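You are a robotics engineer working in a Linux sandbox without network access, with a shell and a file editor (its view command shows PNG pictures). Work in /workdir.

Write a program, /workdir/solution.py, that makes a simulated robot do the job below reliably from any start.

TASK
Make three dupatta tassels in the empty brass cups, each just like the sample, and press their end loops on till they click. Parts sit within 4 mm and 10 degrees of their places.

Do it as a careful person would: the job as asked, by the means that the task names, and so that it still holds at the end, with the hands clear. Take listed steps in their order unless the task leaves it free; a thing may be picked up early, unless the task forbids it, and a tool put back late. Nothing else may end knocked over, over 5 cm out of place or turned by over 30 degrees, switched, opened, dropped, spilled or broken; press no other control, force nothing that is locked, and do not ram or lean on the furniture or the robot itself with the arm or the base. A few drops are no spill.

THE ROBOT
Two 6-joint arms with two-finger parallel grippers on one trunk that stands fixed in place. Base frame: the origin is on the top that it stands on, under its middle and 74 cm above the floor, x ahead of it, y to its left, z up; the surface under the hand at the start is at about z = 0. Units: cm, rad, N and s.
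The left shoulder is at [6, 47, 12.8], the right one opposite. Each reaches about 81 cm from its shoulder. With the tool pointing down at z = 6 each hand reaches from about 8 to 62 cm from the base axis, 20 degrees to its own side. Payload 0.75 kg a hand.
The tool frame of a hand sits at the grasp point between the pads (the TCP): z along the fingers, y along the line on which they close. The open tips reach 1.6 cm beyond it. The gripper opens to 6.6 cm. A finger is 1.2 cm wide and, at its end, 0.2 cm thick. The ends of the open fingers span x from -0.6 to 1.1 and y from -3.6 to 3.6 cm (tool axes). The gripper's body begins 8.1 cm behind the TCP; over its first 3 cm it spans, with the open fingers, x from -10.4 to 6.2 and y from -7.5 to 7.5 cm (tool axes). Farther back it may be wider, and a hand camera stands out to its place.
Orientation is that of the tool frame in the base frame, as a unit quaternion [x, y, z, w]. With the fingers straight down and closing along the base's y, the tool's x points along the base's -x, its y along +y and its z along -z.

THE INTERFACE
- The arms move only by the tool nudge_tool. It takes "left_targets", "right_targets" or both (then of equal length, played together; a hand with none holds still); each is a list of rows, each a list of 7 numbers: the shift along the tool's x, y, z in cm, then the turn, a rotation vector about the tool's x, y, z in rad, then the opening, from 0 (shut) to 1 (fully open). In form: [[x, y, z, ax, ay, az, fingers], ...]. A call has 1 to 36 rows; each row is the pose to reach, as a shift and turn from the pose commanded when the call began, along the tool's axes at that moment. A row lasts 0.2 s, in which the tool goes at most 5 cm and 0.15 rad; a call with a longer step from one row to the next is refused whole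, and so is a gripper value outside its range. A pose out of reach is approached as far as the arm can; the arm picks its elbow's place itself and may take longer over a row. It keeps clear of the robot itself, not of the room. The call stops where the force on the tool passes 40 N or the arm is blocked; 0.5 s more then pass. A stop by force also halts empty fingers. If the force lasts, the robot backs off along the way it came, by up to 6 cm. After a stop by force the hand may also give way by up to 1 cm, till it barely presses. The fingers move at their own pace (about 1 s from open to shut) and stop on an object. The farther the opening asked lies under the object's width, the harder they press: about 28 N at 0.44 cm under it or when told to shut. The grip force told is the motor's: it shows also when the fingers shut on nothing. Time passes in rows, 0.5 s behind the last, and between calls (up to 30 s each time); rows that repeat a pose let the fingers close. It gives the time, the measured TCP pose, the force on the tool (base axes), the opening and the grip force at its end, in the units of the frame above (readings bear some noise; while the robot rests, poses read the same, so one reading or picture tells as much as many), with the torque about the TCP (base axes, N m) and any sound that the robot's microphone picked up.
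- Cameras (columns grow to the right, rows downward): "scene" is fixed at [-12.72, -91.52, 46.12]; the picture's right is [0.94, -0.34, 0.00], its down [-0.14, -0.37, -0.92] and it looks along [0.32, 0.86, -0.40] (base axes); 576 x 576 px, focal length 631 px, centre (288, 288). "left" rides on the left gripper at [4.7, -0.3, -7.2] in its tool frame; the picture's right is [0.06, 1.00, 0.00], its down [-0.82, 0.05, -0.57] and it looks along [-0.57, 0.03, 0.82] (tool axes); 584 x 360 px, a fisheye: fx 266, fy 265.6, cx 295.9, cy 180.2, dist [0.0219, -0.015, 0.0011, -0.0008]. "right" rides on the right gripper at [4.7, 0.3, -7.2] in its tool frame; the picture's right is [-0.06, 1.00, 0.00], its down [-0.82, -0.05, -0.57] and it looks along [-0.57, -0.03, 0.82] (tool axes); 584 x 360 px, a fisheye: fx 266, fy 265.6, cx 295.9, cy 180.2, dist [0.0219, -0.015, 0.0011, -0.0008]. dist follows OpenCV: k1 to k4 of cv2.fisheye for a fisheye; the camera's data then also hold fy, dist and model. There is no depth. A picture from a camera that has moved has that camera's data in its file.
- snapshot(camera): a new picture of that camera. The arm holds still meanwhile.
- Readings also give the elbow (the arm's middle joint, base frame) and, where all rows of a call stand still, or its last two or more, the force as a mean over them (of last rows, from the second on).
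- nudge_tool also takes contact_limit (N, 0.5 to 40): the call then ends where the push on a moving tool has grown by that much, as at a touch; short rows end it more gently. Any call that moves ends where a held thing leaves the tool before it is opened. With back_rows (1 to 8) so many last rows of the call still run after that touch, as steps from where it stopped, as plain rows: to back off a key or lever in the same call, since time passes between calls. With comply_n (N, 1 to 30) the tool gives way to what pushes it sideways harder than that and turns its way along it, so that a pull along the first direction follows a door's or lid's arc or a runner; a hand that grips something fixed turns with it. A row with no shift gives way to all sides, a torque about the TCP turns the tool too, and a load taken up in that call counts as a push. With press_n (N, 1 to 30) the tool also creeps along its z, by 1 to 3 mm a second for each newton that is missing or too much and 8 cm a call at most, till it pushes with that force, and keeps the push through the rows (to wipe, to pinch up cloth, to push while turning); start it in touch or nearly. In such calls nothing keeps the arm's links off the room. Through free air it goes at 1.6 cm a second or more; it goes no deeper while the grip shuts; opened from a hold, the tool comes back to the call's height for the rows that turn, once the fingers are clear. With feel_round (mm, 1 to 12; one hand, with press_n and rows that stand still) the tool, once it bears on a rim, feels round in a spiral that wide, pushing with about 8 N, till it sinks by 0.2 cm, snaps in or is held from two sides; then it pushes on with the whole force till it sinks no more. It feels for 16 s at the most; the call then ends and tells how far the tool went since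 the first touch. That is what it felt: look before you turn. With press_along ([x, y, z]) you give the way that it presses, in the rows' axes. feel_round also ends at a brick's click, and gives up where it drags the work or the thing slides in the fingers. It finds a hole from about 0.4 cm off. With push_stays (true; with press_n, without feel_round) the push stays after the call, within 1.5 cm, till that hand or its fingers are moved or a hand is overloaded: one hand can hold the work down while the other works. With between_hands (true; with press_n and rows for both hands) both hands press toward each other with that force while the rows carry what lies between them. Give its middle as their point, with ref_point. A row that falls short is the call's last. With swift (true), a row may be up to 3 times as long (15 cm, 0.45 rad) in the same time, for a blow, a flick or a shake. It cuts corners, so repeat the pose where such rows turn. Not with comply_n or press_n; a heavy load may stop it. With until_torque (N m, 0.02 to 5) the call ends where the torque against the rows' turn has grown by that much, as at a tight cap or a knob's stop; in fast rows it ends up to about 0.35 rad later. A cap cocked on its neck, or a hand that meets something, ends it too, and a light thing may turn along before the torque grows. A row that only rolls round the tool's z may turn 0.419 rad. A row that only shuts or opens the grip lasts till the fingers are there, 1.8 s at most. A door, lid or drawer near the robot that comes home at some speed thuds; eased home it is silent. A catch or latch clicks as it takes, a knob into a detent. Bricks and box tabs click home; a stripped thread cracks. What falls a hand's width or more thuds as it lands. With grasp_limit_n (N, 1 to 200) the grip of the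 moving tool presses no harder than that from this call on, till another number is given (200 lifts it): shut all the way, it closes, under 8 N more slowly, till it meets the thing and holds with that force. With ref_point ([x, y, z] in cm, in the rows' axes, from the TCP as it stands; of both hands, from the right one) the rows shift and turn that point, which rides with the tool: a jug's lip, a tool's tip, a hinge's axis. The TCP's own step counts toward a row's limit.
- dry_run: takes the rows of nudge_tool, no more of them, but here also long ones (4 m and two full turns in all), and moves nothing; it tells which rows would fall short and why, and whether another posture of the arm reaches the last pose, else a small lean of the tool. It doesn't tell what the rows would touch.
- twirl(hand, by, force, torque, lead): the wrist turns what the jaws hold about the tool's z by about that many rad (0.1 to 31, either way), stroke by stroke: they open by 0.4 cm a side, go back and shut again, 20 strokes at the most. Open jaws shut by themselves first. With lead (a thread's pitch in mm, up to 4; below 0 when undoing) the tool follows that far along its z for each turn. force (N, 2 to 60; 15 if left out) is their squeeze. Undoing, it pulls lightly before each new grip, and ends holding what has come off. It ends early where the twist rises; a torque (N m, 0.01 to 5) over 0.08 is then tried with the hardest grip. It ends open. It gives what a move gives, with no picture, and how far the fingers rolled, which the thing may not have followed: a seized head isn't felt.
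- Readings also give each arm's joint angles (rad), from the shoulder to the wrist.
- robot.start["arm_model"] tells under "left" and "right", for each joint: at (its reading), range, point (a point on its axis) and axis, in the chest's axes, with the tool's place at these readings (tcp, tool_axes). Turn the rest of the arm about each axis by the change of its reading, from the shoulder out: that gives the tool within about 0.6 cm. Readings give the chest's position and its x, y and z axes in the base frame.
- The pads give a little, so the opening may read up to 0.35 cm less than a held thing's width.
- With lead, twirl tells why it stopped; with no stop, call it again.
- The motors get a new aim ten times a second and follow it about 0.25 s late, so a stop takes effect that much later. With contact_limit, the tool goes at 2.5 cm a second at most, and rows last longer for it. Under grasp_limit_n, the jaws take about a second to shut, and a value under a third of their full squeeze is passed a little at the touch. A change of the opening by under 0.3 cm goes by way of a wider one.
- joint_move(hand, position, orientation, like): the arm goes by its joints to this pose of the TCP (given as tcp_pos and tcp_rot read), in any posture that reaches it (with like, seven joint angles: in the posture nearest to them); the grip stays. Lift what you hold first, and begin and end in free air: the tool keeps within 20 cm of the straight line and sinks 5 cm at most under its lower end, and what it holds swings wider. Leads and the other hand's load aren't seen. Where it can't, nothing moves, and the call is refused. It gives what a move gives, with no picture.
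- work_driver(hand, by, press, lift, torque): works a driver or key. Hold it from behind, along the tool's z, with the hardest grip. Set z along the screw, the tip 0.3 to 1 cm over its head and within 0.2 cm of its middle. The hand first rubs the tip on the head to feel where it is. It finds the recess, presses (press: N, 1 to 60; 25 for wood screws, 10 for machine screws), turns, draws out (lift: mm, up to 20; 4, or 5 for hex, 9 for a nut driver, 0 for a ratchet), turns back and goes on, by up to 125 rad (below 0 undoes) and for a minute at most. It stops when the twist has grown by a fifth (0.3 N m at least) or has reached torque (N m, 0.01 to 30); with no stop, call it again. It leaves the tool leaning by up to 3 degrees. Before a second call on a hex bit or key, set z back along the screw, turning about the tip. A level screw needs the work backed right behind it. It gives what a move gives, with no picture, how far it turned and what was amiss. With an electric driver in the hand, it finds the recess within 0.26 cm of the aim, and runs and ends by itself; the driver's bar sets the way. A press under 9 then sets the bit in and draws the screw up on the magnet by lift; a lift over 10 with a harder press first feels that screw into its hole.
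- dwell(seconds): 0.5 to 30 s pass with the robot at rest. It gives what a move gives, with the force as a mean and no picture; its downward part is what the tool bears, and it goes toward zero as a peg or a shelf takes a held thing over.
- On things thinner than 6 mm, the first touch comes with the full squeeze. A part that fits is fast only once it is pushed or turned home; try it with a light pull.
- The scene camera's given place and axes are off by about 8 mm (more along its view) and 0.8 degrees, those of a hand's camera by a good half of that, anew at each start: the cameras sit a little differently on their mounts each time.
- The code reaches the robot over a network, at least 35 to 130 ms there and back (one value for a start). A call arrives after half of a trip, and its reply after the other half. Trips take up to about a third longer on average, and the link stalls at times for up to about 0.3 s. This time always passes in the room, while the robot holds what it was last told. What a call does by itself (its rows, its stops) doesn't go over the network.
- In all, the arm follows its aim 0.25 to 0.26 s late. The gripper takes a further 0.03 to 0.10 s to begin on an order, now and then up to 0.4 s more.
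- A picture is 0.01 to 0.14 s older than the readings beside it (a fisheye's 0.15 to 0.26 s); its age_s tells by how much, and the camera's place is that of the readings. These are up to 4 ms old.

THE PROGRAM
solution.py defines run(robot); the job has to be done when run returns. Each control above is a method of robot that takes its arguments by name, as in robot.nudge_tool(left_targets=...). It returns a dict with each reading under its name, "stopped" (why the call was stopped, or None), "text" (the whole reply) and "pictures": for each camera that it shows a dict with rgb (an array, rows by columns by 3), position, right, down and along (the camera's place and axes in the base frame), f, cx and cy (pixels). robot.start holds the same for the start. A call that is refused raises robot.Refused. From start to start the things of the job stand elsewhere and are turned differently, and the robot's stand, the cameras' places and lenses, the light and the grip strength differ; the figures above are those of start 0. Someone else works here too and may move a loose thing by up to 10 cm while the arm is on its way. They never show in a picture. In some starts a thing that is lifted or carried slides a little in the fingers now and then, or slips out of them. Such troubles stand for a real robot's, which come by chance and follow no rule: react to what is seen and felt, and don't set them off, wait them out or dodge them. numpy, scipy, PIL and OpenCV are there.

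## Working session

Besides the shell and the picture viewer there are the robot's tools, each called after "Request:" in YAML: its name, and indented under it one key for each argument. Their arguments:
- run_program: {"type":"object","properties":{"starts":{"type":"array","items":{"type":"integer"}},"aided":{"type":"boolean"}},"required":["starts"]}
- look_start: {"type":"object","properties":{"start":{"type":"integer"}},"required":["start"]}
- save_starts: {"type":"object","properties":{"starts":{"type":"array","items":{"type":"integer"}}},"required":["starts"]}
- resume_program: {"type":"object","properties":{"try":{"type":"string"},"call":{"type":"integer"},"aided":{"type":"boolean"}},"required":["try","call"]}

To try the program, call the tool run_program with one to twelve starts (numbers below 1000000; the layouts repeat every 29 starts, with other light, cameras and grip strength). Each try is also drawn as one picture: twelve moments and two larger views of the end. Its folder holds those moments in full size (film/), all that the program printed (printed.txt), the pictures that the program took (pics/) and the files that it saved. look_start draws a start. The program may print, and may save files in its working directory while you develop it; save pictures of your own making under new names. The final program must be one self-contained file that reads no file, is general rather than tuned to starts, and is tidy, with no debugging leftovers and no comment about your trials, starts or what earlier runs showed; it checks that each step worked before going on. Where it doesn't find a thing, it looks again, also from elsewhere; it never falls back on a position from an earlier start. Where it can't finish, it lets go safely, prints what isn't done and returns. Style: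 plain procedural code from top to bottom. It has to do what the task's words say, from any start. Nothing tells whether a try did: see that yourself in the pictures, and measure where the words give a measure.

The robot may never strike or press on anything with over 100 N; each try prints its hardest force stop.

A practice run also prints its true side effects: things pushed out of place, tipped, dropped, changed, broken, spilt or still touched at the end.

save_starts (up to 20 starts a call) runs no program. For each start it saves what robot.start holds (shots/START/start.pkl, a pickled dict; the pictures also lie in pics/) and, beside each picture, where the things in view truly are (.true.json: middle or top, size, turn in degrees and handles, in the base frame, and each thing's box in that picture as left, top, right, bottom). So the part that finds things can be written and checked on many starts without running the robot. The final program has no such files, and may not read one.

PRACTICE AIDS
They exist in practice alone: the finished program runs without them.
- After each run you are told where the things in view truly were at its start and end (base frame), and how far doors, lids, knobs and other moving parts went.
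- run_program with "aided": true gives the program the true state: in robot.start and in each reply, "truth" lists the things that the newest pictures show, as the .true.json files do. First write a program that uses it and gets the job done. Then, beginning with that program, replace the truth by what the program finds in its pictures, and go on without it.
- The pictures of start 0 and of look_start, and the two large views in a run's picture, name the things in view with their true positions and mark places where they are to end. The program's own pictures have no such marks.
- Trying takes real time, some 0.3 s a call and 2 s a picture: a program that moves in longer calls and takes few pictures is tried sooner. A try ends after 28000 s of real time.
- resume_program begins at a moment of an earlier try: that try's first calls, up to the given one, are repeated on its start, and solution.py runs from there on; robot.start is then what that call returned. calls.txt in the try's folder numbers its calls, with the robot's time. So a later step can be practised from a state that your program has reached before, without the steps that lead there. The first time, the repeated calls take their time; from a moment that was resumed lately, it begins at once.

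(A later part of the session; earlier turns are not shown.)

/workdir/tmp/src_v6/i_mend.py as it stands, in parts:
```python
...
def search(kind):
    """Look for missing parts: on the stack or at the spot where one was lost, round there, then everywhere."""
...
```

```bash
cd /workdir; grep -c MISSED runs/01[0678]*/out.txt; f=$(grep -l "MISSED \[-0.15  0.07 -0.03\]" runs/01*/out.txt); echo $f; n=$(grep -n "MISSED \[-0.02  0.02 -0.03\]" $f | cut -d: -f1); sed -n "$((n-45)),$((n+25))p" $f | cut -c1-180
```

```text
runs/010_start0/out.txt:0
runs/010_start15/out.txt:5
runs/010_start2/out.txt:1
runs/010_start22/out.txt:5
runs/010_start5/out.txt:8
runs/010_start7/out.txt:0
runs/016_start0/out.txt:0
runs/016_start11/out.txt:0
runs/016_start22/out.txt:0
runs/016_start4/out.txt:0
runs/016_start7/out.txt:0
runs/017_start1/out.txt:0
runs/017_start12/out.txt:0
runs/017_start13/out.txt:0
runs/017_start3/out.txt:0
runs/017_start8/out.txt:0
runs/017_start9/out.txt:0
runs/018_start1/out.txt:2
runs/018_start10/out.txt:7
runs/018_start14/out.txt:0
runs/018_start16/out.txt:8
runs/018_start3/out.txt:18
runs/018_start4/out.txt:1
runs/018_start8/out.txt:0
runs/018_start9/out.txt:18
runs/018_start16/out.txt
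  located [0.1  0.19 0.  ] | T-e [-0.33  0.06 -0.05] tilt 0
  tip [ 0.07 -0.05 12.9 ] guess [ 0.42  0.23 12.9 ] 0.35 | T-tip [-0.25  0.19] tilt 0
   sink [-0.03  0.02  0.52] 0.16
   sink [-0.05 -0.07  0.  ] 0
   centre [-0.09 -0.07  0.01]
   centre [-0.    0.04 -0.01]
  hover [-0.    0.04 -0.01] | T-e [-0.2   0.19  0.01] tilt 1
   sink [ 0.08 -0.1   0.99] 0.05
   sink [-0.   -0.06  0.83] 0.13
   sink [-0.09  0.06  0.61] 0.14
   sink [0.06 0.01 0.3 ] 0.05
   sink [-0.03 -0.04  0.02] 0.01
   sight tassel (0.95, 0.48, 0.012, array([ 0.8 ,  0.21, -1.13], dtype=float32))
  located [-0.04 -0.02  0.  ] | T-e [-0.29  0.07 -0.05] tilt 0
  entered True [-0.03 -0.04 -0.88] pin moved [-0.11 -0.04  0.  ] | T-e [-0.26  0.16 -0.02] tilt 0
   sink [ 0.08 -0.03  0.08] 0
  seated [ 0.08 -0.03  0.13] | T-e [-0.26  0.16 -0.03] tilt 0
   sight cap (0.88, 1.0, 0.015, array([ 0.17, -0.75, -0.49], dtype=float32))
  located [ 0.   -0.04  0.  ] | T-e [-0.27  0.21 -0.  ] tilt 0
MOVE cap [ 34.92 -19.79  -0.03] to [22.69  6.86  1.8 ] right 18 rooms 0.6 1.8 headings [-1.74 57.78] 273.4 call 182 pic 54
travel right 20 2.3 2
   sight cap (0.82, 1.0, 0.017, array([ 0.13, -0.62, -0.54], dtype=float32))
  located [0.01 0.04 0.03] | T-e [-0.23  0.25  0.  ] tilt 0
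   sight cap (0.66, 1.0, 0.018, array([ 0.16, -0.7 , -0.69], dtype=float32))
  located [0.01 0.02 0.  ] | T-e [-0.24  0.23  0.  ] tilt 0
   sink [-0.03  0.01  0.25] 0
   sink [ 0.08 -0.01 -0.02] 0
   sight cap (0.59, 1.0, 0.021, array([ 0.12, -0.59, -0.76], dtype=float32))
  located [ 0.01  0.04 -0.  ] | T-e [-0.25  0.19  0.  ] tilt 0
  gripped 2.49 30.4 off [-0.03  0.08 -0.14] moved [-0.05 -0.03 -0.13]
  grasp | T-e [-0.2   0.17  0.13] tilt 0
  load [-0.15  0.   -0.02] lean [-0.95 -1.04  0.33] match 0.78 width 2.49 | T-e [-0.21  0.25  0.13] tilt 0
travel right 23 1.8 3
  load [0.01 0.   0.01] lean [-0.87 -0.46  0.29] match 0.82 width 2.49 | T-e [-0.28  0.11 -0.04] tilt 0
   sight tassel (0.89, 0.48, -0.009, array([ 0.78,  0.25, -1.04], dtype=float32))
  located [0.04 0.18 0.  ] | T-e [-0.28  0.   -0.05] tilt 0
  tip [ 0.02 -0.02 12.9 ] guess [ 0.27  0.39 12.9 ] 0.35 | T-tip [-0.21  0.16] tilt 0
   sink [-0.01  0.    0.43] 0.12
   sink [0.01 0.02 0.34] 0.3
   sink [ 0.04 -0.05 -0.06] 0.15
   centre [-0.   -0.04 -0.04]
  hover [-0.   -0.04 -0.04] | T-e [-0.25  0.09  0.04] tilt 0
   sink [0.   0.05 0.87] 0
   sink [-0.02 -0.03  0.86] 0.24
   sink [-0.02  0.02  0.87] 0.45
  MISSED [-0.02  0.02 -0.03] | T-e [-0.33  0.14  0.03] tilt 1
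travel right 1 1.7 2
  load [-0. -0. -0.] lean [-0.61 -0.75  0.21] match 0.84 width 2.49 | T-e [-0.24  0.12  0.05] tilt 0
   sight tassel (0.89, 0.48, -0.011, array([ 0.83,  0.27, -1.07], dtype=float32))
  located [-0.01 -0.    0.  ] | T-e [-0.28  0.01 -0.05] tilt 0
  tip [ 0.01 -0.02 12.9 ] guess [ 0.24  0.38 12.9 ] 0.35 | T-tip [-0.2   0.16] tilt 0
   sink [-0.02  0.04  0.31] 0.13
   sink [-0.02  0.04  0.29] 0.39
   sink [-0.02 -0.1  -0.33] 0
   centre [-0.07 -0.09 -0.32]
   centre [-0.06 -0.01 -0.26]
   centre [-0.05  0.   -0.22]
  hover [-0.05  0.   -0.22] | T-e [-0.19  0.17  0.02] tilt 1
   sink [0.17 0.07 1.09] 0.36
   sink [0.05 0.13 0.86] 0.31
   sink [-0.15  0.07  0.87] 0.51
  MISSED [-0.15  0.07 -0.03] | T-e [-0.19  0.3  -0.07] tilt 4
travel right 1 1.7 2
  load [-0.06 -0.02 -0.02] lean [-4.27  0.37  1.58] match 0.89 width 2.4 | T-e [-0.15  0.28 -0.04] tilt 4
   sight tassel (0.89, 0.48, -0.016, array([ 0.83,  0.26, -1.03], dtype=float32))
  located [-0.01  0.02  0.  ] | T-e [-0.26 -0.01 -0.05] tilt 0
  tip [-0.01 -0.02 12.9 ] guess [ 0.21  0.43 12.9 ] 0.35 | T-tip [-0.18  0.16] tilt 0
   sink [0.01 0.04 0.51] 0.28
   sink [-0.04 -0.    0.12] 0.14
  hover [-0.04 -0.    0.12] | T-e [-0.19  0.2  -0.12] tilt 5
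   sink [-0.05 -0.01  1.27] 0.2
```

```bash
cd /workdir; for f in runs/01[068]*/out.txt; do awk '/^MOVE/{k=$2} k=="loop" && /entered|  press|SOUND|MISSED|hover/{print}' $f | sed -E 's/pin moved//; s/  +/ /g' | cut -c1-130; done | awk '/hover/{printf "\n"} {if($1=="hover") printf "%s", substr($0,index($0,"|")); else if($1=="press") printf " p%s:%s", $2, substr($0,index($0,"["),index($0,"]")-index($0,"[")+1); else if ($1=="SOUND") printf " SNAP"; else printf " %s", substr($0,1,index($0,"]"))}' | cut -c1-260; cat runs/018_start1/out.txt | sed -n '/^MOVE loop/,$p' | grep -B32 -A12 "MISSED \[ 1.34" | cut -c1-200
```

```text
| T-e [-0.23 0.15 -0.06] tilt 0  entered True [ 0. 0.03 -0.37] SNAP p0:[-0.03 -0.07 -0.07]
| T-e [-0.22 0.11 -0.04] tilt 2  entered True [ 0.09 0.05 -0.34] SNAP p0:[-0.11 -0.09 -0.1 ] SNAP
| T-e [-0.19 0.14 -0.12] tilt 2  entered True [ 0.01 -0.06 -0.46] SNAP p0:[ 0. -0.05 -0.05]
| T-e [-0.13 -0.13 -0. ] tilt 0  entered True [-0.07 0.07 -0.46] p0:[-0.04 -0.05 0.06] SNAP p3:[-0.07 -0.17 -0.12]
| T-e [-0.15 -0.09 0.06] tilt 0  entered True [-0.11 0.05 -0.36] SNAP p0:[ 0.09 0.03 -0.19]
| T-e [ 0.01 -0.12 -0.11] tilt 1  entered True [ 0. -0.06 -0.35] SNAP p0:[ 0.08 0.08 -0.04]
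| T-e [-0.58 0.14 -0.04] tilt 0  entered True [-0.02 0.05 -0.49] SNAP p0:[ 0.03 -0.03 -0.07]
| T-e [-0.53 0.27 -0.12] tilt 0  entered True [ 0.04 -0.14 -0.42] SNAP p0:[-0.04 -0. -0.02]
| T-e [-0.29 -0.1 0.47] tilt 1  entered True [ 0. 0.11 -0.48] p0:[-0.19 0.03 -0.25] p3:[ 0.15 -0.42 -0.56] p6:[ 0.27 -0.72 -0.93] p9:[ 0.52 -0.92 -1.05] p12:[ 0.74 -1.18 -1.17] p16:[ 0.97 -1.97 -2.44] p20:[ 1.38 -2.41 -2.89]  MISSED [ 1.34 -2.44 -3.57]
| T-e [-0.42 0.21 0.76] tilt 1  entered True [-0.01 0. -0.35] p0:[-0.03 -0.05 -0.34] p3:[-0.42 0.09 -0.69] SNAP p6:[-0.66 0.15 -0.88]
| T-e [0.2 0.41 0.06] tilt 0  entered True [ 0. 0.02 -0.39] SNAP p0:[-0.01 0.05 -0.15]
| T-e [ 0.47 0.42 -0.15] tilt 0  entered True [-0.06 -0.04 -0.32] SNAP p0:[-0.07 -0.18 0.01]
| T-e [ 0.33 0.36 -0.09] tilt 0  entered True [ 0.04 -0.02 -0.38] SNAP p0:[ 0.1 0.05 -0.12]
| T-e [ 0.24 -0.19 0.03] tilt 0  entered True [-0.02 0. -0.39] p0:[-0.01 -0.01 -0.06] SNAP p3:[-0.16 0. -0.18]
| T-e [ 0.24 -0.25 -0.03] tilt 0  entered True [ 0.02 -0.03 -0.61] SNAP p0:[ 0.02 -0.06 -0.1 ]
| T-e [ 0.2 -0.24 0.11] tilt 0  entered False [0.02 0.12 0.41] p0:[-0.14 -0.08 -0.06] SNAP p3:[-0.18 -0.06 -0.18]
| T-e [-0.26 0.15 -0.08] tilt 0  entered True [ 0.07 -0.08 -0.5 ] SNAP p0:[ 0.03 -0.14 -0.05]
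| T-e [-0.2 0.31 -0.03] tilt 0  entered True [ 0.11 -0.02 -0.55] SNAP p0:[ 0.05 0.17 -0.08]
| T-e [-0.2 0.14 -0.1 ] tilt 1  entered True [ 0.08 -0.02 -0.38] SNAP p0:[ 0.05 0.04 -0.08]
| T-e [-0.13 0.38 -0.09] tilt 0  entered True [-0. 0.1 -0.48] SNAP p0:[ 0.02 0.03 -0.02]
| T-e [-0.15 0.52 -0.08] tilt 1  entered True [-0.01 -0.05 -0.49] SNAP p0:[-0.02 0.02 -0.03]
| T-e [-0.08 0.13 0.01] tilt 0  entered True [-0.07 0.01 -0.42] p0:[-0.15 0.04 -0.01] SNAP p3:[-0.08 -0.02 -0.12]
| T-e [-0.39 0.19 0.18] tilt 1  entered True [ 0.13 0.08 -0.47] p0:[ 0.11 0.15 -0.13] SNAP p3:[ 0.06 0.18 -0.24]
| T-e [-0.11 0.11 -0.03] tilt 4  entered True [-0.09 0.02 -0.34] p0:[ 0.02 -0.09 -0.1 ] p3:[ 0.01 -0.11 -0.21] p6:[-0.04 -0.19 -0.26] p9:[-0.04 -0.27 -0.26] p12:[ 0.09 -0.41 -0.25] p16:[ 0.03 -0.66 -0.28] p20:[ 0.05 -0.69 -0.3 ]  MISSED [ 0.06 -0.65 -0.84]
| T-e [-0.07 0.35 -0.14] tilt 16  entered True [ 0.02 0.04 -0.37] p0:[-0.01 0.06 0.14] p3:[0.05 0.02 0.09] p6:[-0.07 -0.12 0.02] SNAP p9:[ 0.04 -0.4 -0.17]
| T-e [ 0.05 0.08 -0.01] tilt 0  entered True [-0.02 -0.05 -0.41] SNAP p0:[-0.05 -0.11 -0.07]
| T-e [-0.07 -0.05 -0.01] tilt 12  entered True [ 0.01 -0.06 -0.59] p0:[ 0.02 -0.07 -0.01] p3:[ 0.02 -0.14 -0.12] SNAP p6:[-0. -0.18 -0.21]
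| T-e [-0.08 -0.07 -0.08] tilt 0  entered True [-0.03 0. -0.46] SNAP p0:[-0.07 0.05 -0.06]
| T-e [ 0.08 0.05 -0.13] tilt 0  entered True [-0.02 0. -0.54] SNAP p0:[-0.07 -0.08 -0.03]
| T-e [-0.12 -0.08 0.08] tilt 0  entered True [ 0.07 -0.2 -0.35] SNAP p0:[ 0.06 -0.23 -0.2 ]
  ring [153.13 152.98] {'name': 'end loop', 'centre': [37.6, -25.4, 1.3], 'size': [1.4, 1.3, 2.6], 'yaw': 153.0, 'tilt': 0, 'foot_top_z': [0.0, 2.6]}
   sink [-0.07 -0.13  0.14] 0
   sink [-0.06 -0.02 -0.05] 0
   sight loop (0.69, 0.65, 0.044, array([ 0.12, -0.57, -0.84], dtype=float32))
  located [0.29 0.04 0.  ] | T-e [-0.76  0.22 -0.  ] tilt 0
  gripped 1.18 33.1 off [-0.21 -0.07  0.04] moved [0.11 0.1  0.02]
  grasp | T-e [-0.79  0.25 -0.02] tilt 0
  load [ 0.11 -0.01  0.48] lean [-0. -0.  0.] match 0.96 width 1.18 | T-e [-0.78  0.21 -0.05] tilt 0
travel right 41 1.8 3
  load [ 0.01 -0.    0.  ] lean [-0.  0.  0.] match 1.0 width 1.17 | T-e [-0.29 -0.09  0.46] tilt 0
   sight bead (0.7, 1.0, 0.014, array([-0.63,  0.09, -0.58], dtype=float32))
  located [0.03 0.01 0.  ] | T-e [-0.5   0.2   0.05] tilt 0
  tip [ 0.01 -0.17 12.9 ] guess [-0.   -0.04 12.9 ] 0.72 | T-tip [-0.52  0.33] tilt 0
   sink [ 0.03 -0.05  0.38] 0
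   sink [-0.08  0.12  0.1 ] 0.03
   centre [ 0.03 -0.12 -0.1 ]
   centre [-0.16  0.07 -0.25]
   centre [ 0.12  0.07 -0.26]
   centre [-0.01 -0.01 -0.27]
  hover [-0.01 -0.01 -0.27] | T-e [-0.29 -0.1   0.47] tilt 1
   sink [0.14 0.03 0.16] 0
   sink [ 0.    0.11 -0.08] 0
   sight bead (0.71, 1.0, 0.022, array([-0.63,  0.06, -0.75], dtype=float32))
  located [-0.06  0.06  0.  ] | T-e [-0.54  0.24  0.05] tilt 1
  entered True [ 0.    0.11 -0.48] pin moved [-0.08  0.08  0.  ] | T-e [-0.31 -0.11  0.48] tilt 1
  press 0 [-0.19  0.03 -0.25] [3.6, 5.5, 7.2] 1.16  | T-e [-0.12 -0.34  0.5 ] tilt 26
  press 3 [ 0.15 -0.42 -0.56] [0.7, 0.1, 3.6] 1.16  | T-e [-0.13 -0.31  0.52] tilt 25
  press 6 [ 0.27 -0.72 -0.93] [-0.4, -2.4, 3.4] 1.16  | T-e [-0.16 -0.33  0.48] tilt 24
  press 9 [ 0.52 -0.92 -1.05] [3.7, 4.4, 12.5] 1.16  | T-e [-0.18 -0.35  0.5 ] tilt 23
  press 12 [ 0.74 -1.18 -1.17] [0.5, 0.6, 10.5] 1.16  | T-e [-0.19 -0.4   0.53] tilt 30
  press 16 [ 0.97 -1.97 -2.44] [1.7, 1.7, 4.1] 1.16  | T-e [-0.12 -0.37  0.59] tilt 33
  press 20 [ 1.38 -2.41 -2.89] [-0.2, -0.3, 2.8] 1.16  | T-e [-0.1  -0.37  0.55] tilt 31
  MISSED [ 1.34 -2.44 -3.57] | T-e [-0.07 -0.33  0.58] tilt 31
travel right 3 1.7 2
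  load [-0.15 -0.01  0.03] lean [39.27 -0.    1.22] match 0.9 width 1.16 | T-e [-0.14 -0.37  0.5 ] tilt 39
TURNED loop 39 | T-e [-0.58  0.35  0.8 ] tilt 39 call 570 pic 142
  refit 1.0 1.8 15.000000000000009
travel right 20 1.8 4
  load [-0.06  0.   -0.04] lean [-3.77  0.   -1.36] match 0.83 width 1.16 | T-e [-0.53  0.26  0.83] tilt 1
   sight bead (0.72, 0.8, 0.03, array([-0.05,  0.07, -0.17], dtype=float32))
   sight bead (0.72, 0.8, 0.03, array([-0.05,  0.07, -0.17], dtype=float32))
   sight bead (0.72, 0.8, 0.03, array([-0.05,  0.07, -0.17], dtype=float32))
   sight bead (0.72, 0.8, 0.03, array([-0.05,  0.07, -0.17], dtype=float32))
   sight bead (0.72, 0.8, 0.03, array([-0.05,  0.07, -0.17], dtype=float32))
   sight bead (0.72, 0.8, 0.03, array([-0.05,  0.07, -0.17], dtype=float32))
```

```bash
cd /workdir/tmp; cat > q14.py <<'E'
import re,glob,sys,numpy as np
np.set_printoptions(suppress=True,precision=2,linewidth=200)
def vec(s): return np.array([float(x) for x in s.split()])
R={}
for f in sorted(glob.glob(f'/workdir/runs/{sys.argv[1]}*/out.txt')):
    L=open(f).read().split('\n')
    for i,l in enumerate(L):
        if l.startswith('  gripped') and L[i-1].startswith('  located'):
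            m=re.match(r'   sight (\w+) \(([\d.]+), ([\d.]+), ([-\d.]+)',L[i-2])
            d=vec(re.search(r'\[(.*?)\]',L[i-1]).group(1));off=vec(re.search(r'off \[(.*?)\]',l).group(1))
            j=[k for k in range(i-3,i-20,-1) if L[k].startswith('   sight')][0];m2=re.match(r'   sight (\w+) \(([\d.]+), ([\d.]+), ([-\d.]+)',L[j])
            if m and m2: R.setdefault(m.group(1),[]).append((np.linalg.norm(d[:2]),float(m.group(2)),float(m.group(4)),float(m2.group(4)),np.linalg.norm(off),off[2]))
for k,X in R.items():
    X=np.array(X);print(k,len(X))
    for n,c in zip(('change','match','size','size2','off','offz'),X.T): print('   ',n,np.percentile(c,[0,5,25,50,75,95,100]).round(3))
E
python3 q14.py '01[678]'
```

```text
tassel 41
    change [0.   0.01 0.03 0.06 0.09 0.15 0.41]
    match [0.62 0.68 0.83 0.89 0.91 0.94 0.97]
    size [-0.01  0.    0.01  0.02  0.03  0.04  0.05]
    size2 [-0.01  0.    0.01  0.02  0.03  0.03  0.05]
    off [0.04 0.07 0.11 0.14 0.18 0.26 0.52]
    offz [-0.18 -0.11 -0.07 -0.04  0.    0.05  0.23]
loop 49
    change [0.01 0.01 0.02 0.03 0.05 0.1  0.29]
    match [0.58 0.71 0.91 0.94 0.97 1.   1.  ]
    size [-0.04 -0.03 -0.01 -0.    0.02  0.03  0.04]
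    size2 [-0.04 -0.03 -0.02 -0.01  0.    0.02  0.03]
    off [0.03 0.05 0.09 0.12 0.17 0.27 0.41]
    offz [-0.27 -0.18 -0.1  -0.04  0.    0.05  0.05]
cap 48
    change [0.01 0.01 0.02 0.04 0.06 0.09 0.21]
    match [0.59 0.8  0.88 0.91 0.94 0.99 0.99]
    size [0.   0.   0.01 0.01 0.02 0.03 0.04]
    size2 [0.   0.01 0.01 0.02 0.02 0.03 0.05]
    off [0.04 0.05 0.09 0.13 0.2  0.79 1.04]
    offz [-0.21 -0.18 -0.09 -0.05 -0.01  0.71  0.95]
bead 49
    change [0.   0.01 0.02 0.03 0.04 0.09 0.18]
    match [0.62 0.75 0.89 0.92 0.98 0.99 1.  ]
    size [-0.03 -0.02 -0.01 -0.    0.01  0.02  0.03]
    size2 [-0.02 -0.02 -0.01 -0.    0.01  0.01  0.02]
    off [ 0.04  0.07  0.1   0.13  0.2   3.5  10.34]
    offz [-0.37 -0.2  -0.09 -0.06  0.01  3.46 10.34]
pearl 44
    change [0.   0.01 0.02 0.03 0.04 0.09 0.16]
    match [0.7  0.86 0.91 0.95 0.98 1.   1.  ]
    size [-0.03 -0.02 -0.    0.01  0.01  0.02  0.02]
    size2 [-0.02 -0.01 -0.    0.01  0.01  0.02  0.02]
    off [0.04 0.07 0.09 0.13 0.19 0.29 0.3 ]
    offz [-0.29 -0.22 -0.13 -0.06 -0.04 -0.01  0.04]
```

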